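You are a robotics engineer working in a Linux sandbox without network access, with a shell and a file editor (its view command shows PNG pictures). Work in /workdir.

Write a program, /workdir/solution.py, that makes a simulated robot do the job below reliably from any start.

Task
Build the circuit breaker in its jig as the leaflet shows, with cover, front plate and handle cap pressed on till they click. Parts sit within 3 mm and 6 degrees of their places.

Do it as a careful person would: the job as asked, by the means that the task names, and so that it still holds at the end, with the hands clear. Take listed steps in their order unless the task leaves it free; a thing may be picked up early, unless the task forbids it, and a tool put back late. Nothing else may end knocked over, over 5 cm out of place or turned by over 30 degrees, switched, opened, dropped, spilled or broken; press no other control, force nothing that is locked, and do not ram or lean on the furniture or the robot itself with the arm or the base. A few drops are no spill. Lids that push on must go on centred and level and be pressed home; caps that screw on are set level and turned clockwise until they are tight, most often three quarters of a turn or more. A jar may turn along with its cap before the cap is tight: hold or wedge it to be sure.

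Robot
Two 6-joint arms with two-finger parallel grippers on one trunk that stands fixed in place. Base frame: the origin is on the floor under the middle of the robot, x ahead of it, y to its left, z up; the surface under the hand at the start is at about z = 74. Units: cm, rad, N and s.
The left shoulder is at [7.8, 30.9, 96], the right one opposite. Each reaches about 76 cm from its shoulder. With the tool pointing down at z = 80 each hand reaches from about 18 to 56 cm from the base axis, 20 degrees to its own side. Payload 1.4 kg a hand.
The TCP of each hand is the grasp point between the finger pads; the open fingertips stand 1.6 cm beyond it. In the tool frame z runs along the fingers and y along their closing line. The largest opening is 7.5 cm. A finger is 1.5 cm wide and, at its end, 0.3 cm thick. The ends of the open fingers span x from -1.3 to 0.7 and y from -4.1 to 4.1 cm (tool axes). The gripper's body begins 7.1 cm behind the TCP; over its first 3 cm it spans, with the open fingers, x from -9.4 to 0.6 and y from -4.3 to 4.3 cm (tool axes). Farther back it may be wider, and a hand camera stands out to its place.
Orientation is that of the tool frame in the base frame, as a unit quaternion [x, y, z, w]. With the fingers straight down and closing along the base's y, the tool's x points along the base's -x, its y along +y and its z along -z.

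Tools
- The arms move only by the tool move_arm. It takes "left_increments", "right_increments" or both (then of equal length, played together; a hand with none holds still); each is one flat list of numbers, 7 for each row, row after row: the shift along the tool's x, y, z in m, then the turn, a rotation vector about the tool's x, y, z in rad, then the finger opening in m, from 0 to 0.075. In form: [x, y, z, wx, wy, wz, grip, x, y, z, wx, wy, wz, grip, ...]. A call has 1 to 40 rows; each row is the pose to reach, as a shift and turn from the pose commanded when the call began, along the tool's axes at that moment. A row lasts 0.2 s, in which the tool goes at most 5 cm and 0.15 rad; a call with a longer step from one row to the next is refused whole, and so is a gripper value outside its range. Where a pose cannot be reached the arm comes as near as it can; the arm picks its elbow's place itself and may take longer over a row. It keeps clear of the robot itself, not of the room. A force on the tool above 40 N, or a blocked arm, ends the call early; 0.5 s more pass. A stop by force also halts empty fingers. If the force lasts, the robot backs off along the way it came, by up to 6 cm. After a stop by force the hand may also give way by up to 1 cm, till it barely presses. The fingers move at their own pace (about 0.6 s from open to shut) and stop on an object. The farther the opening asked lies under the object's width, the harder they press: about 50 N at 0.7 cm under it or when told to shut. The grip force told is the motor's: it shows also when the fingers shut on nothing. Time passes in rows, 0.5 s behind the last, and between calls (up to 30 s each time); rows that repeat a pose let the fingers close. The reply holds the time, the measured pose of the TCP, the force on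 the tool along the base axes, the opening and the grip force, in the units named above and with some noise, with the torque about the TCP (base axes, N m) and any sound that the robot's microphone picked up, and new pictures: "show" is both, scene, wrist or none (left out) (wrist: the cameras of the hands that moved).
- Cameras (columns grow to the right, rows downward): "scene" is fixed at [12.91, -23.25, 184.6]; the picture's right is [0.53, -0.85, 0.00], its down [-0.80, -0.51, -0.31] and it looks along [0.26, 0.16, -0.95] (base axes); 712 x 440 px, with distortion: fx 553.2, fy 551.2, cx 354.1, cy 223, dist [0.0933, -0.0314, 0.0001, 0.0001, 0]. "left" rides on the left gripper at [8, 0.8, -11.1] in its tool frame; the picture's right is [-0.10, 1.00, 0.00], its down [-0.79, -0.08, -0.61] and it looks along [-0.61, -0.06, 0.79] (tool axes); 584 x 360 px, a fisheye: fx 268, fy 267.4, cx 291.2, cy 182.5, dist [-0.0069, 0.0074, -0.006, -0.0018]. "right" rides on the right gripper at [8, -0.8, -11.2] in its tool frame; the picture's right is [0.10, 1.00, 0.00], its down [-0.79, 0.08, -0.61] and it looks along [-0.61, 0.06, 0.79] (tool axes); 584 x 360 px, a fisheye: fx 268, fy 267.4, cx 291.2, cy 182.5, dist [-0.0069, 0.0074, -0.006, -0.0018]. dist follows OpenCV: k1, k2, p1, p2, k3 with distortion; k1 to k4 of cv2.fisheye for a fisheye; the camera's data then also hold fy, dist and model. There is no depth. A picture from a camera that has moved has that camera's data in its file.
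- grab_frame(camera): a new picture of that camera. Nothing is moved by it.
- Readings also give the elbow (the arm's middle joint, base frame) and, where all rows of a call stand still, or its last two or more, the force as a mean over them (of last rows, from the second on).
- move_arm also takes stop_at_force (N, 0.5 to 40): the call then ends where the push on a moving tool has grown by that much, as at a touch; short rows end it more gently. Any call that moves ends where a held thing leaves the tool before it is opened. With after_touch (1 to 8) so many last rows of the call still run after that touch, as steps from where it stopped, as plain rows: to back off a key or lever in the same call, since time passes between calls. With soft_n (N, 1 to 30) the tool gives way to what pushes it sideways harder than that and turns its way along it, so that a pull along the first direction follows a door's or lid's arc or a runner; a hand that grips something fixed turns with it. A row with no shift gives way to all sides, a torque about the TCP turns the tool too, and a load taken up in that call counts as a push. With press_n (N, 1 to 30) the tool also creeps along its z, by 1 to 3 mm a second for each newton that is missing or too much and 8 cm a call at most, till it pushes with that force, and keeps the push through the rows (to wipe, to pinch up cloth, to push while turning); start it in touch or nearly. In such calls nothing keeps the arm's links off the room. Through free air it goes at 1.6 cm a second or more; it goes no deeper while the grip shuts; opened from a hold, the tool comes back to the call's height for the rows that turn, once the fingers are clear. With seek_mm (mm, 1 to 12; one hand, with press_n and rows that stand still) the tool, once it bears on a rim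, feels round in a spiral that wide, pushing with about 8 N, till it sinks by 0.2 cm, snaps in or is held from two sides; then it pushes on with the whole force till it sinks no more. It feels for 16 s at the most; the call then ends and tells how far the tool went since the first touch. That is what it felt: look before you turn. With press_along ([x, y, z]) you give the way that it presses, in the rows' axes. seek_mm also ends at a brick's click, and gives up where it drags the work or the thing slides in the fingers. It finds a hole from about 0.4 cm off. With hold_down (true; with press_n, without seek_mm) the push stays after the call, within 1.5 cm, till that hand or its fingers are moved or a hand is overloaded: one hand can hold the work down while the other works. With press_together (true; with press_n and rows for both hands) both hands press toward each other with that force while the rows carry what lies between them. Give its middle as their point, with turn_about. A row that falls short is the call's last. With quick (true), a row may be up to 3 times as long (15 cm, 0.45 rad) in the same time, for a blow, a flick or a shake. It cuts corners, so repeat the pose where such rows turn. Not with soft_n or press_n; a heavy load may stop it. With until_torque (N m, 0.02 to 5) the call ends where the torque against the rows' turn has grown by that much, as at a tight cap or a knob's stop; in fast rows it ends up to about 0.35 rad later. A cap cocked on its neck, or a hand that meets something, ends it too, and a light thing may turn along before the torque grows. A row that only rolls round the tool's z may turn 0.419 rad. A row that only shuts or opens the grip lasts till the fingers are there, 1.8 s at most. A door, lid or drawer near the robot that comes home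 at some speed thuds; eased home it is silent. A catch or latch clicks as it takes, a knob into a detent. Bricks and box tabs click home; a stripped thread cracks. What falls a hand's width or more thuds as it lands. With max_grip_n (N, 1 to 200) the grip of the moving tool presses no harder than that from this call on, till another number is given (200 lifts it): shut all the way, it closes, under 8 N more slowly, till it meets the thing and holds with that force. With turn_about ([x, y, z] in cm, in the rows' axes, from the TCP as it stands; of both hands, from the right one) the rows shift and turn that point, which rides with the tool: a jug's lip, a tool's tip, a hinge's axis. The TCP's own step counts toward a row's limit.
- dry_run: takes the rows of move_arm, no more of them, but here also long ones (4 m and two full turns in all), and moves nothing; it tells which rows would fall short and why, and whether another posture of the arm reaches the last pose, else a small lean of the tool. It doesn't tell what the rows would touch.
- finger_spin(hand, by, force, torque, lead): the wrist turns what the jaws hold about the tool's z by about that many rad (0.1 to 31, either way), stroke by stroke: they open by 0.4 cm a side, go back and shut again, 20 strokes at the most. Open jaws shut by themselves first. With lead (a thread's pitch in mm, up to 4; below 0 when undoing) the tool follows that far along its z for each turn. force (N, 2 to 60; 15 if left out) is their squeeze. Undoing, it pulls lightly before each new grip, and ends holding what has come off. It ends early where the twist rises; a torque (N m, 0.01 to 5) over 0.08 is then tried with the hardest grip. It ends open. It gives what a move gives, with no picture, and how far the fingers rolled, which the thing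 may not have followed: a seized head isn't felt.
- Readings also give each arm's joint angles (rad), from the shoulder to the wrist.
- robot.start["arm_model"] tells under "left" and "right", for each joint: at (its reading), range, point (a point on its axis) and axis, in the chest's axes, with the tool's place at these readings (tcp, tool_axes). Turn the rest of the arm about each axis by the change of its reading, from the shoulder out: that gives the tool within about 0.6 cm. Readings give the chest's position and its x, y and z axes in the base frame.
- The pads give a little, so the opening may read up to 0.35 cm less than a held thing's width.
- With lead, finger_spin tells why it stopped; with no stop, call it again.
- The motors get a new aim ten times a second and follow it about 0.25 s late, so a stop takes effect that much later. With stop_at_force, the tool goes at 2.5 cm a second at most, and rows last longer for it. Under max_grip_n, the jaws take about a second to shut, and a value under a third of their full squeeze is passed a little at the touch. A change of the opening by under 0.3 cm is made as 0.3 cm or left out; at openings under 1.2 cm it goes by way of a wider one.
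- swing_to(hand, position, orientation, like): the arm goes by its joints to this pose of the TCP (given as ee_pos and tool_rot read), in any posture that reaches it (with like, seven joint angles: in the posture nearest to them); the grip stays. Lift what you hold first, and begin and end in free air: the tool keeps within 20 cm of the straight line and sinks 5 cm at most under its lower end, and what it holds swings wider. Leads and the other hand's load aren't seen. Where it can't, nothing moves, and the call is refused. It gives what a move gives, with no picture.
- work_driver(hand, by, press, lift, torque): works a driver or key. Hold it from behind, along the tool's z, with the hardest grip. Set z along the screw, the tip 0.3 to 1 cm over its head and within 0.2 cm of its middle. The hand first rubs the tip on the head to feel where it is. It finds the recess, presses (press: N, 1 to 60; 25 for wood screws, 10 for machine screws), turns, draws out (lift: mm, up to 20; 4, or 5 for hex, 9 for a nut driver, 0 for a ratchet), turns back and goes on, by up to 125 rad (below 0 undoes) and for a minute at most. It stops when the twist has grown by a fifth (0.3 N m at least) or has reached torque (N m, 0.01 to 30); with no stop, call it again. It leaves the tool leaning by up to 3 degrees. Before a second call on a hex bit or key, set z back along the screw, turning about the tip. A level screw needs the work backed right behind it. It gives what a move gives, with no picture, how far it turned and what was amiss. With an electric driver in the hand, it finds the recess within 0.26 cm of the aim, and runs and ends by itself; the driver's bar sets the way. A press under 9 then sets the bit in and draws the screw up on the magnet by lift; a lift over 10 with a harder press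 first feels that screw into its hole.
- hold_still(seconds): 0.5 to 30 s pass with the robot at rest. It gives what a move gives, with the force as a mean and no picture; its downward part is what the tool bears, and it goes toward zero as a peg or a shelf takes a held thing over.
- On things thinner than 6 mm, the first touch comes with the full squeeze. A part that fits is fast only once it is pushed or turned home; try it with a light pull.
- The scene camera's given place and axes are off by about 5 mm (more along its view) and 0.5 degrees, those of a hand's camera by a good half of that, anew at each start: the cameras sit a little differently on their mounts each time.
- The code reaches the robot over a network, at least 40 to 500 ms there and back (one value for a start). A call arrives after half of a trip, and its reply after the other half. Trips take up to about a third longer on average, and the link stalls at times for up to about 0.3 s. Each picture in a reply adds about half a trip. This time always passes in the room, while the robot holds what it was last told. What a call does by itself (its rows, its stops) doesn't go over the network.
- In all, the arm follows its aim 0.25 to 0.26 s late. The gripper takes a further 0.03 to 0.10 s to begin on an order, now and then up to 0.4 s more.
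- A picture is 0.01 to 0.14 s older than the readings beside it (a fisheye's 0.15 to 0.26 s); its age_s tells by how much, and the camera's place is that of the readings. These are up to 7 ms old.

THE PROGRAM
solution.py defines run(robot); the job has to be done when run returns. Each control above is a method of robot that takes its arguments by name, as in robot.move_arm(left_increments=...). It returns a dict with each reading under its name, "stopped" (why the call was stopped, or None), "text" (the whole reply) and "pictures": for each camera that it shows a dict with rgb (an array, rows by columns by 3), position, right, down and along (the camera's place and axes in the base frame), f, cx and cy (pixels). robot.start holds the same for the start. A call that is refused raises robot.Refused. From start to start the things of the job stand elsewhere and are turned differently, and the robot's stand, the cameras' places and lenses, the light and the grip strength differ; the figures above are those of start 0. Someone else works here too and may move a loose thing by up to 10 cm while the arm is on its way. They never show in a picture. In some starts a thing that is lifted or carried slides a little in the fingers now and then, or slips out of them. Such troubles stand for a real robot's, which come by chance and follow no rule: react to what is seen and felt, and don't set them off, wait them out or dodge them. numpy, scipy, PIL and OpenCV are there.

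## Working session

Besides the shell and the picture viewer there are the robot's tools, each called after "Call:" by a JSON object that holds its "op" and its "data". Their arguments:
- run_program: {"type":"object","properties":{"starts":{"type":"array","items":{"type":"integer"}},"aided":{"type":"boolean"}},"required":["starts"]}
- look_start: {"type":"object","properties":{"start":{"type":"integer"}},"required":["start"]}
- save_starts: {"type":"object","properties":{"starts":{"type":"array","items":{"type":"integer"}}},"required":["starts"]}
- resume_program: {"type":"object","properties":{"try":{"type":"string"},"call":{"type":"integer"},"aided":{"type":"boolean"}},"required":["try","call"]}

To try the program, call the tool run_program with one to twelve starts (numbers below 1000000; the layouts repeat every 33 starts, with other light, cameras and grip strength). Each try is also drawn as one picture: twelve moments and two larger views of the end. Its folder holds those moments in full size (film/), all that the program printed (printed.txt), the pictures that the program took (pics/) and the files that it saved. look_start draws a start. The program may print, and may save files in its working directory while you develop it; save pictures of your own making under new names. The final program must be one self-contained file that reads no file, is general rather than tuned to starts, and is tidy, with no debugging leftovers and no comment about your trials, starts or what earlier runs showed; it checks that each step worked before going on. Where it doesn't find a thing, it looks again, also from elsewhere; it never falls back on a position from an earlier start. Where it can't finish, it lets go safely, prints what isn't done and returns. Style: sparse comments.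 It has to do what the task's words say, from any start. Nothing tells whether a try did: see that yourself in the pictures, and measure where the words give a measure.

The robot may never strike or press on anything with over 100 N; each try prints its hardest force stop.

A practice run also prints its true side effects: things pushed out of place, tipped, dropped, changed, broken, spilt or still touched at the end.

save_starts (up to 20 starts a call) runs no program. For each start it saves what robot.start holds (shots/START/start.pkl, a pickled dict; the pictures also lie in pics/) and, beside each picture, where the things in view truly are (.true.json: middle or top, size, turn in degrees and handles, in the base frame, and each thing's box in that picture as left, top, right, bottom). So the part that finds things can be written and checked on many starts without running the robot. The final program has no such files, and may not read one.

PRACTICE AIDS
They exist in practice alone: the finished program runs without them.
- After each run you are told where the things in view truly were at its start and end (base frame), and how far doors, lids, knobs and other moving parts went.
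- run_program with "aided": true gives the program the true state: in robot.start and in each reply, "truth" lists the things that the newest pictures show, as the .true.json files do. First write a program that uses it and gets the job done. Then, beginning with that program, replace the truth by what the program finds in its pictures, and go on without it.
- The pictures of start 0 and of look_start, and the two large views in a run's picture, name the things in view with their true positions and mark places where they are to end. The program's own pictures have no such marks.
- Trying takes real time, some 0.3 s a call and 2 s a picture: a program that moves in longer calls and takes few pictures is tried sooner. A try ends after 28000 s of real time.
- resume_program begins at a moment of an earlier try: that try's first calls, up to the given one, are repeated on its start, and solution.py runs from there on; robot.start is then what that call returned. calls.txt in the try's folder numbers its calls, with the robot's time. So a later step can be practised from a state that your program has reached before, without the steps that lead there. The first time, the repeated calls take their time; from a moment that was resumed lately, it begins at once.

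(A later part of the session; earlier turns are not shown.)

```bash
cd /workdir && cat src/c_parts.py
```

```text
# ---------------------------------------------------------------- the kit
# Parts are given as they stand in the breaker: x away from the robot, y to the left, z from their foot.

TABLE, POLE = 74.0, 3.4
SLOTS = (-3.9, -1.3, 1.3, 3.9)
POLES = [(0, k * POLE, 0) for k in (-1, 0, 1)]


def bolt(x, y, z):
    return [peg('steel', (x, y, z), 0.67, 0.08, sides=12), peg('hole', (x, y, z), 0.48, 0.54, sides=6)]


def lug(inner, outer):
    return [box('steel', inner, outer, -1, 1, 0.35, 3.2), peg('hole', ((inner + outer) / 2, 0, 3.3), 0.29, 0.02, sides=6),
            peg('hole', (outer - 0.01, 0, 1.4), 0.71, 0.02, axis=0, sides=10)]


def jig_solids():
    quarter = bolt(7.9, 7.3, 0.81) + [
        box('steel', 6.79, 9.11, 5.41, 6.12, 0.81, 2.04), box('steel', 8.41, 9.11, 3.89, 5.41, 0.81, 2.04),
        box('black', 0.7, 6.95, 1.6, 1.8, 1.31, 3.62), box('black', 7.03, 7.22, 1.21, 2.19, 1.31, 3.62),
        box('black', 7.22, 8.25, 1.21, 1.4, 1.31, 3.62), box('black', 7.22, 8.25, 2, 2.19, 1.31, 3.62),
        box('black', 2.2, 2.34, 4.62, 4.98, 1.31, 3.62), box('black', 8, 8.25, 2.19, 4.98, 0.81, 1.92)]
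    half = [box('black', -8.25, 8.25, 4.98, 5.25, 0.81, 3.62), box('black', -0.7, 0.7, 1.6, 1.8, 1.31, 2.36)]
    for x in (-6.19, -2.83, 3.22, 6.18):
        half += [box('black', x - 0.07, x + 0.07, y0, y1, 1.31, 3.62) for y0, y1 in ((1.24, 2.16), (4.64, 4.98))]
    return (mirrored(mirrored(quarter, 0) + half) + mirrored([box('black', 8, 8.25, -1.21, 1.21, 0.81, 1.92)], 0)
            + spread([patch('board', -5.61, -3.4, -0.81, 0.81, 1.31)], POLES)
            + [box('board', -9.46, 9.46, -8.32, 8.32, 0, 0.81), box('black', -8.24, 8.24, -5.24, 5.24, 0.81, 1.31),
               box('black', 2.09, 2.31, -4.98, 4.98, 1.31, 1.8)])


def cover_solids():
    half = [box('white', -1.57, 1.57, 4.58, 5.26, 0.85, 3.63), box('white', -1.57, 1.57, 0.8, 2.26, 0.85, 3.63),
            box('grey', -1.57, 1.57, 2.26, 4.58, 2.2, 2.4), box('black', -1.2, 1.2, 0.8, 1.68, 3.63, 5.13)]
    end = [box('white', 1.57, 6.31, -5.26, 5.26, 0.85, 3.63), box('black', 1.2, 1.78, -1.68, 1.68, 3.63, 5.13)]
    vents = [patch('hole', x - 0.12, x + 0.12, -1.09, 1.09, 3.63) for x in (3.8, 4.4, 5, 5.6)]
    tabs = mirrored(mirrored([box('white', 1.35, 2.1, 4.65, 4.9, 0, 0.85)], 0))
    return (mirrored(half) + mirrored(end, 0) + spread(vents, POLES) + tabs
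            + [patch('orange', -5.81, -3.31, 1.01, 4.41, 3.63)])


class Kind:
    """What a thing looks like, where it belongs and how it may be held.

    seats: places in the jig. holds: (closing axes, reluctance, bounds of the block that is held).
    gates: (height over the seat at which it meets a guide, play along x, play along y). drop: how far it may slide in
    by itself. host: the part that it goes onto. twins: (axis, angles) of the turns after which it looks much the same.
    """

    def __init__(self, name, solids, marker, count=1, seats=(), holds=(), gates=(), drop=0.0, turns=(0,), host=None,
                 clicks=False, twins=None, label=None):
        self.name, self.shape, self.marker, self.count = name, Shape(solids), PAINTS.index(marker), count
        self.seats = [pose(s[:3]) @ turn(EZ, s[3] if len(s) > 3 else 0) for s in seats]
        self.holds, self.gates, self.drop, self.host, self.clicks, self.label = holds, np.array(gates), drop, host, clicks, label
        self.turns, middle = [turn(EZ, a) for a in turns], pose(self.shape.centre)
        self.twins = twins and np.array([middle @ turn(twins[0], a) @ inv(middle) for a in twins[1]])
        bounds = np.array([(v.min(0), v.max(0)) for v in self.shape.solids])
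        bulk = np.ptp(bounds, axis=1).prod(1)
        self.balance = bulk @ bounds.mean(1) / bulk.sum()
        faces = np.unique(ConvexHull(self.shape.points).equations.round(4), axis=0)
        heights = -faces[:, :3] @ self.balance - faces[:, 3]
        stable = (heights[:, None] * (faces[:, :3] @ faces[:, :3].T) <= heights + 1e-3).all(1)
        self.rests = [np.eye(4)]
        for face in faces[stable & (heights < 1.5 * self.balance[2])]:
            if all(rest[2, :3] @ face[:3] > -0.95 for rest in self.rests):
                axis = np.cross(EZ, face[:3]) if face[2] < 0.999 else EY
                self.rests.append(pose((0, 0, -face[3]), rot(axis / norm(axis) * np.arccos(-face[2]))))


JIG = Kind('jig', jig_solids(), 'board')
RACK_SOLIDS = [box('navy', -6.5, 6.5, -2.2, 2.2, 0, 0.5)] + mirrored(bolt(5.67, 0, 0.5), 0) + spread(
    mirrored([box('navy', 0.24, 0.55, -1.6, 1.6, 0.5, 2)], 0), [(x, 0, 0) for x in SLOTS])
RACK = Kind('rack', RACK_SOLIDS, 'navy', seats=[(x, 0, 0.5, 90) for x in SLOTS])
FULL_RACK = Kind('rack', RACK_SOLIDS + [box('grey', x - 0.14, x + 0.14, -2.75, 2.75, 0.5, 6.1) for x in SLOTS], 'navy')
CONTACT = Kind('fixed contact', lug(1.27, 2.75) + [
    box('copper', -2.75, 2.75, -1.01, 1.01, 0, 0.35), box('steel', -2.47, -1.85, -0.37, 0.37, 0.35, 0.51)],
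    'copper', 3, [(5.16, y, 1.31) for y in (0, POLE, -POLE)],
    [('xy', 0, 1.27, 2.75, -1, 1, 0, 3.2)], [(2.31, 0.6, 0.22), (0.55, 0.1, 0.12)], drop=0.1)
SPLITTER = Kind('splitter pack', mirrored([
    box('red', -1.29, 1.29, 1.29, 1.51, 0, 3.95), box('steel', -1.12, -0.02, 0.65, 1.29, 3.8, 3.9),
    box('stack', -1.12, -0.02, 0.65, 1.29, 0.2, 3.8)]) + [
    box('red', 1.2, 1.29, -1.29, 1.29, 0, 3.75), box('steel', -0.02, 1.26, -1.29, 1.29, 3.8, 3.9),
    box('stack', -0.02, 1.2, -1.29, 1.29, 0.2, 3.8)],
    'red', 3, [(4.7, y, 1.8) for y in (0, POLE, -POLE)],
    [('y', 0, -1.29, 1.29, -1.51, 1.51, 0, 3.95), ('x', 0.2, -1.29, 1.29, 0.65, 1.51, 0, 3.9),
     ('x', 0.2, -1.29, 1.29, -1.51, -0.65, 0, 3.9)], [(1.82, 0.11, 0.11)], drop=1.15)
TRIP = Kind('trip unit', lug(-0.97, -2.45) + mirrored([box('brown', -0.53, 2.45, 1.3, 1.51, 0, 4.25)]) + [
    box('steel', -0.36, 2.45, -1.3, 1.3, 4.1, 4.25), peg('blue', (1.36, 0, 4.25), 0.53, 0.06, sides=10),
    box('brown', 2.25, 2.45, -1.3, 1.3, 0, 1.15), box('copper', -2.45, -0.1, -1, 1, 0, 0.35),
    box('hole', -0.2, 2.2, -1.3, 1.3, 0.35, 4.1), box('stack', 2.2, 2.3, -0.8, 0.8, 1.15, 4.1)],
    'brown', 3, [(-5.46, y, 1.31) for y in (0, POLE, -POLE)],
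    [('y', 0, -0.53, 2.45, -1.51, 1.51, 0, 4.25), ('x', 0.5, -0.53, 2.45, -1.51, 1.51, 0, 4.25),
     ('y', 0.3, -2.45, -0.97, -1, 1, 0, 3.2)], [(2.31, 0.12, 0.11), (0.55, 0.12, 0.12)], drop=1.3)
CROSSBAR = Kind('contact crossbar', spread([
    box('cream', -2.65, -0.67, -1.08, 1.08, 0, 2.5), patch('copper', -2.36, -0.67, -0.34, 0.34, 2.5),
    box('copper', -0.67, 2.64, -0.4, 0.4, 0.45, 1.17)], POLES) + [box('cream', -2.27, -1.05, -4.88, 4.88, 0.1, 1.32)],
    'cream', 1, [(1.66, 0, 2.28)], [('xy', 0, -2.65, -0.67, y - 1.08, y + 1.08, 0, 2.5) for _, y, _ in POLES],
    [(3, 0.38, 0.2), (1.24, 0.1, 0.1)], drop=0.4)
TOGGLE = Kind('toggle mechanism', mirrored([
    box('mirror', -2.14, -0.4, 1.21, 1.48, 0, 4.55), box('mirror', 0.96, 2.14, 1.21, 1.48, 0, 4.55),
    box('mirror', -0.4, 0.96, 1.21, 1.48, 2.3, 4.55), box('hole', -1.7, 1.82, 0.41, 1.21, 3.8, 4.54)]) + [
    box('mirror', 0, 0.52, -0.39, 0.39, 4.55, 7.45), box('steel', -2.07, 2.04, -0.4, 0.4, 4.25, 4.56),
    box('brass', -2.04, -1.74, -1.21, 1.21, 4, 4.3), box('brass', 1.8, 2.1, -1.21, 1.21, 4, 4.3)],
    'hole', 1, [(-0.28, 0, 1.31)], [('y', 0, -2.14, 2.14, -1.48, 1.48, 2.3, 4.55), ('xy', 1, 0, 0.52, -0.39, 0.39, 4.55, 7.45)],
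    [(4.25, 0.55, 0.5), (3.47, 1, 0.13), (2.3, 0.1, 0.11)], drop=0.4, twins=(EZ, (0, 180)))
COVER = Kind('cover', cover_solids(), 'orange', 1, [(0, 0, 2.77)], [('xy', 0, -1.78, 1.78, -1.68, 1.68, 3.63, 5.13)],
             [(2.1, 0.12, 0.15), (0.9, 0.1, 0.1)], clicks=True)
ALARM, SHUNT = (
    Kind(name, [box(paint, -1.5, 1.5, -1.1, 1.1, 0, 2.15)], paint, 1, [(0, y, 5.17)], [('xy', 0, -1.5, 1.5, -1.1, 1.1, 0, 2.15)],
         [(1.23, 0.09, 0.09)], drop=0.6, host=COVER, twins=(EZ, (0, 180)), label=label)
    for name, paint, y, label in (('alarm switch', 'yellow', 3.42, ('AL', 1.15)), ('shunt release', 'blue', -3.42, ('SHT', 1.5))))
PLATE = Kind('front plate', mirrored([
    box('slate', -2.7, 2.7, 1.8, 5.03, 1.17, 1.37), box('slate', -2.7, 2.7, 4.83, 5.03, 0, 1.17)]) + mirrored([
    box('slate', 2.5, 2.7, -4.83, 4.83, 0, 1.17), box('slate', 1.88, 2.7, -1.8, 1.8, 1.17, 1.37)], 0) + [
    patch('orange', -2.68, -2.07, -4.9, 4.9, 1.37)],
    'orange', 1, [(0, 0, 6.4)], [('x', 0, -2.7, 2.7, -5.03, 5.03, 0, 1.37)], [(0.95, 0.5, 0.25), (0.4, 0.1, 0.1)],
    host=COVER, clicks=True)
CAP = Kind('handle cap', [box('red', -0.65, 0.65, -1.09, 1.09, 0, 2.18)], 'red', 1, [(-0.02, 0, 7.9)],
           [('xy', 0, -0.65, 0.65, -1.09, 1.09, 0, 2.18)], [(0.86, 0.08, 0.08)], turns=(0, 180), host=TOGGLE, clicks=True,
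           twins=(EX, (0, 90, 180, 270)))
BARRIER = Kind('phase barrier', [box('grey', -2.75, -1.96, -0.25, 0.25, 0, 5.6), box('grey', -1.96, 2.75, -0.14, 0.14, 0, 5.6)],
               'grey', 4, [(x, y, 1.31, a) for x, a in ((10.03, 0), (-10.03, 180)) for y in (1.7, -1.7)],
               [('y', 0, -1.96, 2.75, -0.14, 0.14, 0, 5.6)], [(2.31, 0.12, 0.08)])
LEAFLET = Kind('leaflet', [('paper', apply(turn(EY, -60), box('paper', 0, 29.7, -21, 21, -0.3, 0)[1]))], 'paper')
STAND = Shape([box('paper', x, 19, -21, 21, 0, min(1.73 * x + 1, 26)) for x in np.arange(0, 15, 0.5)], step=99)
ORDER = [CONTACT, SPLITTER, TRIP, CROSSBAR, TOGGLE, COVER, ALARM, SHUNT, PLATE, CAP, BARRIER]


SECTIONS = np.array([(-6.1, 0.48, -6.92, 0.34, 2.48), (-4.73, 0.51, -5.78, 0.26, 2.44),  # z, both x, both y of a finger
                     (-0.61, 0.59, -2.34, 0.02, 0.66), (1.63, 0.63, -0.47, 0, 0.31)])


def finger_at(z):
    return [np.interp(z, SECTIONS[:, 0], column) for column in SECTIONS.T[1:]]


def finger_solids(opening, paint):
    rings = [[(x, opening / 2 + y, s[0]) for x in s[1:3] for y in s[3:]] for s in SECTIONS]
    return mirrored([(paint, np.array(a + b)) for a, b in zip(rings, rings[1:])])


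PALM = [box('finger', -9.4, 0.8, -5, 5, -10, -6.1), box('finger', -7.6, -1.2, -3.2, 3.2, -26, -10)]
```

```bash
cd /workdir && cat src/d_view.py src/e_chain.py
```

```text
# ---------------------------------------------------------------- pictures

class View:
    """A picture with the place of its camera (columns: right, down, along)."""

    def __init__(self, picture):
        self.focal = np.array([picture['f'], picture['fy']], float)
        self.middle = np.array([picture['cx'], picture['cy']], float)
        self.dist, self.fisheye = np.array(picture['dist'], float), picture['model'] == 'fisheye'
        axes = np.array([picture['right'], picture['down'], picture['along']], float).T
        self.told = pose(picture['position'], Rotation.from_matrix(axes).as_matrix())
        self.place = self.told
        rgb = picture['rgb'].astype(np.float32)
        r, g, b = rgb[::3, ::3].reshape(-1, 3).T
        mat = (g > 1.2 * r) & (g > 1.05 * b) & (g > 50)
        gain = TONES[0, 0] / np.percentile(np.c_[r, g, b][mat], 60, axis=0) if mat.sum() > 200 else 1
        self.rgb = cv2.GaussianBlur((rgb * gain).astype(np.float32), (0, 0), 0.6)

    def bend(self, r):
        k = self.dist
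        if self.fisheye:
            return r * (1 + r ** 2 * (k[0] + r ** 2 * (k[1] + r ** 2 * (k[2] + r ** 2 * k[3]))))
        r = np.tan(np.minimum(r, 0.95))
        return r * (1 + r ** 2 * (k[0] + r ** 2 * (k[1] + r ** 2 * k[4])))

    def lens(self, p):
        side = np.maximum(np.hypot(p[:, 0], p[:, 1]), 1e-9)
        angle = np.minimum(np.arctan2(side, p[:, 2]), 1.45)
        return p[:, :2] * (self.bend(angle) / side)[:, None] * self.focal + self.middle

    def pixels(self, points):
        return self.lens(apply(inv(self.place), np.reshape(points, (-1, 3))))

    def rays(self, uv):
        d = (np.reshape(uv, (-1, 2)) - self.middle) / self.focal
        r = np.maximum(np.hypot(d[:, 0], d[:, 1]), 1e-9)
        angles = np.linspace(0, 1.45 if self.fisheye else 0.95, 600)
        a = np.interp(r, self.bend(angles), angles)
        return np.c_[d * (np.sin(a) / r)[:, None], np.cos(a)] @ self.place[:3, :3].T

    def inside(self, uv, margin=4):
        h, w = self.rgb.shape[:2]
        ok = (uv > margin).all(-1) & (uv[..., 0] < w - 1 - margin) & (uv[..., 1] < h - 1 - margin)
        return ok & (np.linalg.norm(uv - self.middle, axis=-1) < 282 - margin) if self.fisheye else ok

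    def sample(self, uv, image=None):
        uv = uv.astype(np.float32)
        image = self.rgb if image is None else image
        return cv2.remap(image, uv[..., 0], uv[..., 1], cv2.INTER_LINEAR, borderMode=cv2.BORDER_REPLICATE)


class Outline:
    """The edges of one of the things that a view should show, and the change of colour across them."""

    def __init__(self, view, things, k):
        shape, t = things[k]
        self.view, eye = view, view.place[:3, 3]
        facing = np.r_[shape.planes[:, :3] @ apply(inv(t), eye) + shape.planes[:, 3] > 0, True]
        i = np.flatnonzero(facing[shape.sides].any(1))
        points = apply(t, shape.marks[i])
        uv = view.pixels(points)
        along = (view.pixels(points + shape.tangents[i] @ t[:3, :3].T * 0.01) - uv) * 100
        length = np.linalg.norm(along, axis=1)
        far = np.linalg.norm(points - eye, axis=1)
        scale = view.focal[0] / far
        ok = view.inside(uv) & (length > 0.3 * scale)
        i, uv, far, length, along = i[ok], uv[ok], far[ok], length[ok], along[ok]
        across = along[:, ::-1] * (1, -1) / length[:, None]
        ok = cast(things, eye, view.rays(uv))[0] > far - 0.06
        i, uv, far, length, across = i[ok], uv[ok], far[ok], length[ok], across[ok]
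        met = [cast(things, eye, view.rays(uv + across * s)) for s in (-1.3, 1.3, -3.5, 3.5)]
        change = tone(*met[1][1:3]) - tone(*met[0][1:3])
        contrast = np.linalg.norm(change, axis=1)
        shiny = (np.isin(met[0][1], METALS) | np.isin(met[1][1], METALS)) & (far < 16)  # metal mirrors the hand
        ok = (contrast > 30) & ((met[0][3] == k) | (met[1][3] == k))
        for depth, paint, _, _ in met:
            ok &= (paint != FINGER) | (depth > far)
        self.index, self.across, self.shiny = i[ok], across[ok], shiny[ok]
        self.marks, self.contrast = shape.marks[self.index], contrast[ok]
        self.change = change[ok] / contrast[ok, None]
        self.weight = np.minimum(length[ok] / 12, 1)

    def measure(self, t, reach):
        """Offsets of the seen edges in pixels, their weights, and how they vary with a twist of the thing."""
        view, n = self.view, self.across
        if not len(n):
            return np.zeros(0), np.zeros(0), np.zeros((0, 6))
        local = inv(view.place) @ t
        p = apply(local, self.marks)
        uv = view.lens(p)
        s = np.arange(-reach - 1.5, reach + 1.6, 0.5)
        line = uv[:, None] + n[:, None] * s[:, None]
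        along = n[:, None, ::-1] * (1.2, -1.2)
        profile = (view.sample(line) + view.sample(line + along) + view.sample(line - along)) / 3
        slope = profile[:, 4:] - profile[:, :-4]
        match, strength = (slope * self.change[:, None]).sum(2), np.linalg.norm(slope, axis=2) + 1e-6
        match = np.maximum(match * np.clip(match / strength, 0, 1) ** 2, 0.7 * strength * self.shiny[:, None])
        mid, s = match[:, 1:-1], s[3:-3]
        peak = (mid >= match[:, :-2]) & (mid > match[:, 2:])
        fit = np.minimum(mid / self.contrast[:, None], 0.55) * np.exp(-0.5 * (s / reach) ** 2) * peak
        j, each = fit.argmax(1), np.arange(len(n))
        a, b, c = match[each, j], match[each, j + 1], match[each, j + 2]
        offset = s[j] + 0.25 * (a - c) / np.minimum(a - 2 * b + c, -1e-6)
        found = (fit[each, j] > 0.08) & (b > 9)
        weight = found * self.weight * np.clip(b / 35, 0, 1) ** 2
        grad = np.stack([((view.lens(p + local[:3, k] * 0.01) - uv) * n).sum(1) * 100 for k in range(3)], 1)
        return np.where(found, offset, 0), weight, np.c_[grad, np.cross(self.marks, grad)]


class Fit:
    """Where the edges put things[k]; spread says how far it may be from where it is given, in the axes of frame."""

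    def __init__(self, view, things, k, spread, reaches, frame=None, guess=None):
        things, (shape, prior) = list(things), things[k]
        frame = pose(prior[:3, 3]) if frame is None else frame
        stiff = adjoint(inv(frame) @ prior) / np.array(spread)[:, None]
        stiff, t = stiff.T @ stiff, prior if guess is None else guess
        for n, reach in enumerate(reaches):
            if n % 2 == 0:
                things[k] = shape, t
                outline = Outline(view, things, k)
            offset, weight, slope = outline.measure(t, reach)
            step, away = np.zeros(6), untwist(inv(prior) @ t)
            for tolerance in (0.6, 0.6, 0.3, 0.3, 0.3, 0.3):
                w = weight / (1 + ((offset - slope @ step) / (reach * tolerance)) ** 2) ** 2 / (reach * 0.3) ** 2
                info = slope.T @ (w[:, None] * slope)
                step = np.linalg.solve(info + stiff, slope.T @ (w * offset) - stiff @ away)
            t = t @ twist(step)
        offset = offset - slope @ step
        self.place, self.info, self.pull = t, info, slope.T @ (w * offset)
        self.seen, self.focus = outline.weight.sum(), (w @ outline.marks + 1e-6 * shape.centre) / (w.sum() + 1e-6)
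        self.score = ((np.abs(offset) < 1) * (weight > 0)) @ outline.weight / max(self.seen, 8)


def hues(rgb):
    r, g, b = np.moveaxis(np.maximum(rgb, 0) + 12, -1, 0)
    return np.stack([(r - g) / (r + g + b) * 0.7, (2 * b - r - g) / (r + g + b) * 0.4, np.log(r + g + b)], -1)


HUES = hues(TONES)


def misfit(seen, paint, side):
    hue = HUES[paint, side]
    strength = norm(hue[:2])
    u, v = hue[:2] / max(strength, 1e-6) if strength else (1, 0)
    white = np.array([(u, v, 0), (-v, u, 0), (0, 0, 1)]).T / (0.022 + 0.2 * strength, 0.022 + 0.06 * strength, 0.3)
    return np.log1p(np.minimum((((seen - hue) @ white) ** 2).sum(-1), 30) / 2)


def search(view, shape, poses, reach, hidden=(), cells=22):
    """Slides the shape's likeness over the picture. Gives (share explained, pose) for each pose, best first."""
    eye, centre = view.place[:3, 3], apply(poses[0], shape.centre)
    far = norm(centre - eye)
    ahead = (centre - eye) / far
    right = np.cross(ahead, view.place[:3, 1])
    right /= norm(right)
    axes = np.array([right, np.cross(ahead, right), ahead])
    cell = max(shape.radius / cells, far / view.focal[0])
    half, slack = int(shape.radius / cell) + 4, int(reach / cell) + 1
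    u, v = np.meshgrid(*[np.arange(-half - slack, half + slack + 1) * cell] * 2)
    rays = np.stack([u, v, np.full_like(u, far)], -1) @ axes
    rays /= np.linalg.norm(rays, axis=2, keepdims=True)
    uv = view.pixels(eye + rays).reshape(*u.shape, 2)
    seen = hues(view.sample(uv))
    valid = view.inside(uv) & (cast(hidden, eye, rays.reshape(-1, 3))[0] > far).reshape(u.shape)
    as_mat = np.minimum(misfit(seen, 0, 0), misfit(seen, 0, 1))
    other = np.minimum(as_mat, 1.6)
    gains, found, size, padded = {}, [], 2 * half + 1, [fft.next_fast_len(len(u), True)] * 2
    middle = rays[slack:-slack, slack:-slack].reshape(-1, 3)
    for t in poses:
        _, paint, normal, which = cast([(shape, t)], eye, middle)
        code = np.where(which == 0, paint * 2 + (normal[:, 2] < 0.5), -2).reshape(size, size)
        body = (code >= 0).astype(np.uint8)
        code[cv2.dilate(body, np.ones((5, 5), np.uint8)) > body] = -1
        codes = np.unique(code[code > -2])
        for c in set(codes) - set(gains):
            gain = other - misfit(seen, c // 2, c % 2) if c >= 0 else 0.4 - other / 2
            gains[c] = fft.rfft2((gain * valid).astype(np.float32), padded)
        masks = fft.rfft2((code == codes[:, None, None]).astype(np.float32), padded).conj()
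        total = fft.irfft2(sum(gains[c] * mask for c, mask in zip(codes, masks)), padded)[:2 * slack + 1, :2 * slack + 1]
        row, col = np.unravel_index(total.argmax(), total.shape)
        ray = rays[row + half, col + half]
        swing = pose(eye) @ pose(r=rot(np.cross(ahead, ray))) @ pose(-eye)
        found.append((total[row, col] / max(body.sum(), 1), swing @ t))
    return sorted(found, key=lambda f: -f[0])



# ---------------------------------------------------------------- arm kinematics

class Chain:
    """Closed-form kinematics of one arm; the methods take stacks of poses or of joint angles."""

    def __init__(self, start, side):
        model = start['arm_model'][side]
        joints = [0, 1, 3, 4, 5, 6]
        point = np.array(model['point'])[joints] + start['chest position']
        axis = np.array(model['axis'])[joints]
        tool = pose(np.array(model['tcp']) + start['chest position'],
                    Rotation.from_matrix(np.array(model['tool_axes']).T).as_matrix())
        wrist = point[5] + axis[5] * ((point[4] - point[5]) @ axis[5])
        self.base = np.r_[point[0, :2], point[1, 2]]
        self.shoulder = norm(point[1] - self.base)
        self.links = np.linalg.norm(np.diff(np.vstack([point[1:4], wrist]), axis=0), axis=1)
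        self.wrist = apply(inv(tool), wrist)
        q = self.inverse(tool)
        sense = np.sign((self.axes(q) * axis).sum(1))[:, None]
        self.limits = q[:, None] + np.sort(sense * (np.array(model['range']) - np.array(model['at'])[:, None])[joints])

    def inverse(self, t):
        x, z = t[..., :3, 0], t[..., :3, 2]
        w = t[..., :3, 3] + t[..., :3, :3] @ self.wrist - self.base
        swing = np.arctan2(w[..., 1], w[..., 0])
        out = np.stack([np.cos(swing), np.sin(swing), 0 * swing], -1)
        side = np.cross(EZ, out)
        dip = np.arctan2(-z[..., 2], (z * out).sum(-1))
        hinge = -np.sin(dip)[..., None] * out - np.cos(dip)[..., None] * EZ
        a, b, c = self.links
        r = np.hypot(w[..., 0], w[..., 1]) - self.shoulder - c * np.cos(dip)
        h = w[..., 2] + c * np.sin(dip)
        fold = (r * r + h * h - a * a - b * b) / (2 * a * b)
        elbow = np.arccos(np.clip(fold, -1, 1))
        lift = -np.arctan2(h, r) - np.arctan2(b * np.sin(elbow), a + b * np.cos(elbow))
        return np.stack([swing, lift, elbow, dip - lift - elbow, -np.arcsin(np.clip((z * side).sum(-1), -1, 1)),
                         np.arctan2((np.cross(hinge, x) * z).sum(-1), (hinge * x).sum(-1))], -1)

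    def room(self, q):
        """The least angle left to a joint's end or to the stretched arm; below 0 out of reach."""
        return np.minimum(np.minimum(q - self.limits[:, 0], self.limits[:, 1] - q).min(-1), q[..., 2] - 0.3)

    def within(self, q):
        return np.maximum(np.clip(q, self.limits[:, 0] + 0.01, self.limits[:, 1] - 0.01), (-9, -9, 0.12, -9, -9, -9))

    def joints(self, q):
        """Places of the shoulder, the elbow and the two wrist joints."""
        out = np.stack([np.cos(q[..., 0]), np.sin(q[..., 0]), 0 * q[..., 0]], -1)[..., None, :]
        dip = np.cumsum(q[..., 1:4], -1)[..., None]
        steps = self.links[:, None] * (np.cos(dip) * out - np.sin(dip) * EZ)
        return self.base + np.cumsum(np.concatenate([self.shoulder * out, steps], -2), -2)

    def axes(self, q):
        c, s, dip = np.cos(q[..., 0]), np.sin(q[..., 0]), q[..., 1:4].sum(-1)
        side = np.stack([-s, c, 0 * s], -1)
        link = np.stack([c * np.cos(dip), s * np.cos(dip), -np.sin(dip)], -1)
        z = link * np.cos(q[..., 4:5]) - side * np.sin(q[..., 4:5])
        return np.stack([0 * side + EZ, side, side, side, np.cross(side, link), z], -2)

    def forward(self, q):
        axes = self.axes(q)
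        hinge, z = axes[..., 4, :], axes[..., 5, :]
        x = hinge * np.cos(q[..., 5:]) + np.cross(z, hinge) * np.sin(q[..., 5:])
        t = np.zeros(q.shape[:-1] + (4, 4))
        t[..., :3, :3] = np.stack([x, np.cross(z, x), z], -1)
        t[..., :3, 3], t[..., 3, 3] = self.joints(q)[..., 3, :] - t[..., :3, :3] @ self.wrist, 1
        return t

    def loads(self, q):
        """How much the arm's own weight bears on each joint."""
        places, axes, hand = self.joints(q), self.axes(q), apply(self.forward(q), (-4, 0, -12))

        def lever(joint, point):
            return np.cross(axes[..., joint, :], point - places[..., joint - 1, :])[..., 2] / 40

        elbow, wrist = places[..., 1, :], places[..., 2, :]
        return np.stack([0 * q[..., 0], (lever(1, hand) + 0.8 * lever(1, wrist) + lever(1, elbow)) / 2,
                         lever(2, hand) + 0.5 * lever(2, wrist), lever(3, hand), lever(4, hand), 0 * q[..., 0]], -1)
```

```bash
cd /workdir && cat src/f_arm.py src/g_relief.py src/h_world.py
```

```text
# ---------------------------------------------------------------- an arm

SLIDING = np.array([5, 12, 4, 5, 5, 6]) / 1000  # how far a moving joint trails its command
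DOWNWARD = np.array([-1, 1, 1, -1, -1, -1])  # the way that each joint turns at the end of a downward stroke
LEAD, RUN_UP = SLIDING * DOWNWARD, np.array([25, 25, 30, 40, 25, 25]) / 1000 * DOWNWARD
STIFFNESS = np.array([80, 80, 80, 10, 10, 10])  # N m a rad
OPEN, FIRM = 7.5, (20, 29, 36)


class Arm:
    """One arm. Its errors: joint offsets (6), sag (4), place of its base (6) and of its camera (6)."""

    def __init__(self, robot, side):
        self.robot, self.side, self.chain = robot, side, Chain(robot.start, side)
        self.errors, self.grip, self.held, self.clicked = np.zeros(22), OPEN, None, False
        self.note(robot.start)
        self.command = self.reading
        self.told_mount = self.mount = inv(self.reading) @ View(robot.start['pictures'][side]).told

    def note(self, reply):
        self.reading = pose(reply[self.side + '_ee_pos'], Rotation.from_quat(reply[self.side + '_tool_rot']).as_matrix())
        self.q, self.opening = self.chain.inverse(self.reading), reply[self.side + '_opening']
        self.force = np.array(reply[self.side + '_wrist_force'])

    def stand(self, errors):
        return pose(self.chain.base) @ twist(errors[10:16]) @ pose(-self.chain.base)

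    def true(self, q, errors=None, loads=None):
        errors = self.errors if errors is None else errors
        loads = self.chain.loads(q) if loads is None else loads
        return self.stand(errors) @ self.chain.forward(q + errors[:6] + loads * np.r_[0, errors[6:10], 0])

    def aim(self, t):
        """The joint readings at which the tool truly is at t."""
        q = bent = self.chain.inverse(inv(self.stand(self.errors)) @ t) - self.errors[:6]
        for _ in range(2):
            q = bent - self.chain.loads(q) * np.r_[0, self.errors[6:10], 0]
        return q

    def room(self, t):
        return self.chain.room(self.aim(t))

    @property
    def tool(self):
        return self.true(self.q)

    @property
    def eye(self):
        return twist(self.errors[16:]) @ self.mount

    def picture(self):
        view = View(self.robot.grab_frame(camera=self.side)['pictures'][self.side])
        view.arm, view.opening, view.held = self, self.opening, self.held
        view.q = self.chain.inverse(view.told @ inv(self.told_mount))
        self.locate(view)
        return view

    def locate(self, view):
        view.tool = self.true(view.q)
        view.place = view.tool @ self.eye

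    def play(self, path, grip=None):
        """Commands these joint angles, one a row."""
        self.grip = self.grip if grip is None else float(np.clip(grip, 0, OPEN))
        path = np.vstack([self.chain.inverse(self.command), self.chain.within(path)])
        pieces = (self.lengths(path) / 4.3).astype(int) + 1
        poses = self.chain.forward(np.vstack([np.linspace(a, b, n + 1)[1:] for a, b, n in zip(path, path[1:], pieces)]))
        for part in np.array_split(poses, (len(poses) + 39) // 40):
            rows = np.c_[untwist(inv(self.command) @ part), np.full(len(part), self.grip)] / (100, 100, 100, 1, 1, 1, 100)
            try:
                reply = self.robot.move_arm(**{self.side + '_increments': rows.ravel().tolist()})
            except self.robot.Refused as refusal:
                raise Trouble('a move was refused: %s' % refusal)
            self.note(reply)
            self.command, self.clicked = part[-1], self.clicked or any(s in str(reply.get('heard')) for s in ('snap', 'click'))
            if 'heard' in reply or reply['stopped']:
                say('   HEARD', reply.get('heard'), reply['stopped'])
            if reply['stopped'] or 'out of reach' in reply['text']:
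                self.command = self.reading
                break
        if self.held and self.opening < self.held.width / 2:
            kind, self.held = self.held.kind, None
            raise Trouble('the %s slipped out of the fingers' % kind.name, self.tool[:3, 3])

    def follow(self, path, speed, grip=None):
        """Runs along a path of joint readings, leading each joint by its friction."""
        lead, last, rows = np.zeros(6), self.q, []
        for q in self.timed(path, speed):
            moving = np.abs(q - last) > 0.0015
            lead, last = np.where(moving, np.sign(q - last) * SLIDING, lead), np.where(moving, q, last)
            rows.append(q + lead)
        self.play(np.array(rows + rows[-1:]), grip)

    def lengths(self, path):
        t = self.chain.forward(path)
        steps = untwist(inv(t[:-1]) @ t[1:])
        return np.maximum(np.linalg.norm(steps[:, :3], axis=1), np.linalg.norm(steps[:, 3:], axis=1) * 30)

    def timed(self, path, speed):
        """Rows along a finely given path, easing in and out; speed in cm a row."""
        along = np.r_[0, np.cumsum(self.lengths(path) + 1e-9)]
        count = int(along[-1] / speed) + 1
        pace = np.r_[0.3, 0.65, np.ones(count - 1), 0.65, 0.3] if count > 1 else np.ones(1)
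        marks = np.cumsum(pace) / pace.sum() * along[-1]
        return np.stack([np.interp(marks, along, joint) for joint in path.T], 1)

    def line(self, a, b):
        shift, swing = b[:3, 3] - a[:3, 3], rotvec(b[:3, :3] @ a[:3, :3].T)
        shares = np.linspace(0, 1, int(norm(shift) + 20 * norm(swing)) + 2)
        return self.aim(np.array([pose(a[:3, 3] + s * shift, rot(s * swing) @ a[:3, :3]) for s in shares]))

    def slide(self, t, speed=2.0):
        self.follow(self.line(self.tool, t), speed)

    def descent(self, t, length):
        return self.aim(np.array([shifted(t, EZ * h) for h in np.r_[np.linspace(length, 0, int(length / 0.4) + 2), 0]]))

    def stroke(self, t, length):
        """Comes down to a pose from that far above it, each joint from the same side every time."""
        down = self.descent(t, length)
        up = self.line(self.tool, shifted(self.tool, EZ * max(t[2, 3] + length - self.tool[2, 3], 0)))
        way = self.timed(np.vstack([up, np.linspace(up[-1], down[0] - RUN_UP, 20)]), 1.8)
        self.play(np.vstack([way, down[0] - np.outer((1, 0.65, 0.3), RUN_UP), down]) + LEAD)

    def lower(self, t, length):
        self.play(self.descent(t, length)[1:] + LEAD)

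    def learn(self, across, down=0.0):
        """Takes shares of how far the last stroke has missed as an error in what is believed to be commanded."""
        meant = self.chain.forward(self.chain.inverse(self.command) - LEAD)
        miss = np.clip(self.reading[:3, 3] - meant[:3, 3], -1.2, 1.2)
        self.command = shifted(self.command, miss * (across, across, down))
        self.command = self.command @ pose(r=rot(untwist(inv(meant) @ self.reading)[3:] * down / 4))
        return miss

    def rehearse(self, t):
        for _ in range(2):
            self.stroke(t, 1.2)
            miss = self.learn(0.7, 0.9)
            say('   rehearsed', miss)
            if norm(miss[:2]) < 0.35:
                break

    def press(self, point, forces):
        """Pushes straight down at a point, harder each time till it clicks: each joint's spring is loaded with its share."""
        q = self.q + self.errors[:6]
        pivots = np.vstack([self.chain.base, self.chain.joints(q)])[[0, 1, 2, 3, 4, 4]]
        levers = (self.chain.axes(q) * np.cross(apply(inv(self.stand(self.errors)), point) - pivots, -EZ)).sum(1) / 100
        start, load, gain = self.q + LEAD, 3, 1
        for force in forces:
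            self.play(start + np.outer(np.r_[np.linspace(load, force * gain, 7), [force * gain] * 3], levers / STIFFNESS))
            say('   pressed', force, self.force, self.clicked)
            if self.clicked:
                break
            load, gain = force * gain, np.clip(gain * force / max(norm(self.force), 1), 0.7, 1.3)
        self.relax()

    def relax(self):
        path = np.array([self.chain.inverse(self.command), self.q])
        self.play(np.linspace(*path, int(self.lengths(path)[0] / 2.5) + 2)[1:])

        self.play(np.tile(self.chain.inverse(self.command), (2, 1)), opening)


# ---------------------------------------------------------------- free room

def lattice(x0, x1, y0, y1, z0, z1, step):
    ticks = [np.linspace(a, b, int((b - a) / step + 0.9) + 1) for a, b in ((x0, x1), (y0, y1), (z0, z1))]
    points = np.array(list(itertools.product(*ticks)))
    return points[((points == (x0, y0, z0)) | (points == (x1, y1, z1))).any(1)]


FINGER_POINTS = np.array([(x, y, z) for z in np.r_[1.63:0:-0.2, -0.1:-1.5:-0.3, -2:-6.2:-0.7] for near, far, inner, outer in [finger_at(z)]
                          for x in np.linspace(far - 0.2, near, int((near - far) / 0.3) + 2) for y in (inner, outer)])
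HAND_POINTS = np.vstack([lattice(-9.4, 0.8, -4.6, 4.6, -10, -7, 1.6), lattice(6.3, 9.7, -2.4, 2.4, -13.5, -10, 1.6),
                         lattice(0.8, 6.3, -1, 1, -12, -10.5, 1.6), lattice(-8.5, 0, -4.5, 4.5, -26, -12, 2.5)])
BEAM = box('black', 0, 16.3, -43, 43, 0, 87)[1]


def finger_points(opening):
    half = FINGER_POINTS + np.multiply.outer(opening, EY / 2)[..., None, :]
    return np.concatenate([half, half * (1, -1, 1)], -2)


class Relief:
    """The height of whatever stands over each spot of the table, each thing widened by its margin."""

    CELL, CORNER, SIZE = 0.1, np.array([0.0, -90.0]), (1100, 1800)

    def __init__(self, things):
        self.fine = np.full(self.SIZE, TABLE, np.float32)
        solids = [(BEAM, 0)] + [(apply(place, v), margin) for shape, place, margin in things for v in shape.solids]
        for v, margin in sorted(solids, key=lambda s: s[0][:, 2].max()):
            hull = cv2.convexHull(((v[:, :2] - self.CORNER)[:, ::-1] * 16 / self.CELL).astype(np.int32))
            cv2.fillConvexPoly(self.fine, hull, float(v[:, 2].max()), shift=4)
            if margin >= self.CELL:
                cv2.polylines(self.fine, [hull], True, float(v[:, 2].max()), int(2 * margin / self.CELL), shift=4)
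        self.wide = cv2.dilate(self.fine, np.ones((21, 21), np.uint8))

    def over(self, points, heights):
        cells = np.rint((points[..., :2] - self.CORNER) / self.CELL).astype(int)
        row, column = np.clip(cells[..., 0], 0, self.SIZE[0] - 1), np.clip(cells[..., 1], 0, self.SIZE[1] - 1)
        return (points[..., 2] - heights[row, column]).min(-1)

    def gap(self, tools, opening):
        """How far the hand could sink from each of these poses."""
        return np.minimum(self.over(apply(tools, finger_points(opening)), self.fine),
                          self.over(apply(tools, HAND_POINTS), self.wide) - 0.6)

    def air(self, arm, tools):
        """The same, with a wide berth and with what the hand holds."""
        points = [HAND_POINTS, finger_points(max(arm.opening, arm.grip))[::5]]
        if arm.held:
            points.append(apply(arm.held.place, arm.held.kind.shape.marks[::4]))
        return self.over(apply(tools, np.vstack(points)), self.wide)

    def headroom(self, arm, tool):
        """How far over a pose a stroke has to begin."""
        return max(0.5 - self.air(arm, np.array([tool, arm.true(arm.aim(tool) - RUN_UP * (1, 0, 0, 0, 1, 1))])).min(), 1.5)


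def route(arm, goal, relief):
    """A path of joint readings to a pose: up, across and down; drawn in on the way where need be."""
    start, chain = arm.tool, arm.chain
    for least, drawn_in, rise in itertools.product((-0.1, -9), (False, True), (0, 1.5, 3, 5, 7, 10, 13, 17)):
        level = max(start[2, 3], goal[2, 3]) + rise
        for low in (True, False):
            tops = [shifted(t, EZ * (rise if low else level - t[2, 3])) for t in (start, goal)]
            stops = [arm.aim(t) for t in tops]
            if drawn_in:
                stops[1:1] = [chain.inverse(shifted(turn(EZ, np.degrees(q[0])) @ shifted(DOWN, (28, 0, 0)),
                                                    (*chain.base[:2], 100))) for q in stops]
            across = np.vstack([np.linspace(a, b, int(np.abs(a - b).max() * 40) + 2) for a, b in zip(stops, stops[1:])])
            if chain.room(across).min() > least and relief.air(arm, arm.true(chain.within(across))).min() > 1.5:
                return chain.within(np.vstack([arm.line(start, tops[0]), across, arm.line(tops[1], goal)]))
    raise Trouble('no free way for the %s hand' % arm.side)


# ---------------------------------------------------------------- what stands where

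ERRORS = np.r_[[0.05] * 6, [0.02] * 4, [1] * 3, [0.01] * 3, [0.04] * 3, [0.003] * 3]
STANDING = (0.3, 0.3, 0.12, 0.006, 0.006, 0.08)


@functools.lru_cache(40)
def hand(opening, paint='finger'):
    return Shape(finger_solids(opening, paint) + PALM)


class Thing:
    """A thing on the table, or one whose place is given in a host (the jig or the rack); sure: of its way round."""

    def __init__(self, kind, local, host=None, sure=False):
        self.kind, self.local, self.host, self.sure = kind, local, host, sure or kind.twins is None

    @property
    def place(self):
        return self.host.place @ self.local if self.host else self.local

    @property
    def middle(self):
        return apply(self.place, self.kind.shape.centre)


class Sighting:
    """A thing's place as one picture gives it, with the weight that this has for the calibration."""

    def __init__(self, view, thing, fit):
        self.arm, self.q, self.thing, self.back = view.arm, view.q, thing, inv(fit.place) @ view.place
        blur = np.linalg.inv(fit.info + np.diag([1, 1, 1, 25, 25, 25]))
        self.pull = blur @ fit.pull
        tool = adjoint(inv(fit.place) @ view.tool) * np.r_[[0.05] * 3, [0.002] * 3]
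        size = thing.kind.shape.radius
        depth = np.r_[self.back[:3, 3] * 0.03 / size, 0, 0, 0]
        own = np.diag(np.r_[[0.02] * 3, [0.03 / size] * 3] ** 2)
        self.white = np.linalg.cholesky(np.linalg.inv(blur + tool @ tool.T + np.outer(depth, depth) + own)).T


def nudged(places, step):
    moved = shifted(places, (step[0], step[1], 0))
    moved[..., :3, :3] = rot(EZ * step[2]) @ places[..., :3, :3]
    return moved


class World:
    """The things on the table and the errors of the arms, both worked out from the hands' pictures."""

    def __init__(self, robot):
        self.arms = [Arm(robot, 'left'), Arm(robot, 'right')]
        self.things, self.sightings, self.doubts = [], [], []

    def all(self, kind):
        return [t for t in self.things if t.kind is kind]

    @property
    def jig(self):
        return self.all(JIG)[0]

    def nearest_arms(self, point):
        return sorted(self.arms, key=lambda arm: norm(point - arm.chain.base))

    def loose(self):
        return [t for t in self.things if t.kind in ORDER and not t.host]

    def scene(self, view, skip=()):
        shapes = [(t.kind.shape, t.place) for t in self.things if t not in skip]
        shapes += [(t.kind.shape, view.tool @ t.place) for t in [view.held] if t and t not in skip]
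        return shapes + [(hand(round(view.opening, 1)), view.tool)]

    def relief(self, skip=()):
        return Relief([(STAND if t.kind is LEAFLET else t.kind.shape, t.place, 0.1 if t.kind is JIG or t.host else 0.3)
                       for t in self.things if t not in skip])

    def fit(self, view, thing, spread=STANDING, reaches=(4, 3, 2, 2), guess=None):
        shapes = [(thing.kind.shape, thing.place)] + self.scene(view, [thing])
        return Fit(view, shapes, 0, spread, reaches, guess=guess)

    def solve(self, rounds=2):
        things = list({id(s.thing): s.thing for s in self.sightings}.values())
        size = 44 + 3 * len(things)
        stiff = np.r_[1 / ERRORS ** 2, 1 / ERRORS ** 2, np.full(size - 44, 0.01)]
        for _ in range(rounds):
            a, b = np.diag(stiff), -stiff * np.r_[self.arms[0].errors, self.arms[1].errors, np.zeros(size - 44)]
            for first, arm in zip((0, 22), self.arms):
                mine = [s for s in self.sightings if s.arm is arm]
                if not mine:
                    continue
                q, back, pull, white, places = map(np.array, zip(*[(s.q, s.back, s.pull, s.white, s.thing.place) for s in mine]))
                loads, columns = arm.chain.loads(q), 44 + 3 * np.array([things.index(s.thing) for s in mine])

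                def misses(errors, at):
                    eyes = arm.true(q, errors, loads) @ twist(errors[16:]) @ arm.mount
                    return np.einsum('nij,nj->ni', white, untwist(back @ inv(eyes) @ at) - pull)

                miss, slope = misses(arm.errors, places), np.zeros((len(mine), 6, size))
                for i, step in enumerate(np.eye(22) * 1e-5):
                    slope[:, :, first + i] = (misses(arm.errors + step, places) - miss) * 1e5
                for i, step in enumerate(np.eye(3) * 1e-5):
                    slope[np.arange(len(mine)), :, columns + i] = (misses(arm.errors, nudged(places, step)) - miss) * 1e5
                weight = (1 + (miss ** 2).sum(1) / 12) ** -0.5
                slope, miss = (slope * weight[:, None, None]).reshape(-1, size), (miss * weight[:, None]).ravel()
                a, b = a + slope.T @ slope, b - slope.T @ miss
            step = np.linalg.solve(a, b)
            for first, arm in zip((0, 22), self.arms):
                arm.errors = arm.errors + step[first:first + 22]
            for thing, move in zip(things, step[44:].reshape(-1, 3)):
                thing.local = nudged(thing.local, move)

    # ------------------------------------------------------------ moving about

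    def travel(self, arm, goal, grip=None, speed=4.0):
        for other in self.arms:
            if other is not arm:
                self.park(other)
        self.drive(arm, goal, grip, speed)

    def drive(self, arm, goal, grip=None, speed=4.0):
        for _ in range(3):
            arm.follow(route(arm, goal, self.relief()), speed, grip)
            if norm(arm.tool[:3, 3] - goal[:3, 3]) < 2:
                return
        raise Trouble('the %s hand does not get where it should' % arm.side, goal[:3, 3])

    def park(self, arm):
        outward = 60 * np.sign(arm.chain.base[1])
        if abs(np.degrees(arm.q[0]) - outward) > 10:
            self.drive(arm, shifted(turn(EZ, outward) @ shifted(DOWN, (30, 0, 0)), (*arm.chain.base[:2], 98)))

    def viewpoint(self, arm, target, far, roll=0, lean=0, bearing=0):
        """A pose from which the hand's camera has a clear sight of the target."""
        relief, (x, y, _) = self.relief(), target - arm.chain.base
        for back, more in itertools.product((0, 5, 10), (0, 10, -10, 20, -20, 30, 40)):
            t = turn(EZ, np.degrees(np.arctan2(y, x)) + bearing) @ turn(EY, -lean - more) @ DOWN @ turn(EZ, roll)
            t = shifted(t, target - apply(t, arm.mount[:3, 3] + (far + back) * np.array([-0.31, 0, 0.95])))
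            if arm.room(t) > 0.1 and relief.air(arm, t) > 2.5:
                return t

    def look(self, arm, target, far, roll=0, lean=0, bearing=0):
        goal = self.viewpoint(arm, np.array(target, float), far, roll, lean, bearing)
        if goal is None:
            return []
        self.travel(arm, goal)
        return [arm.picture()]
```

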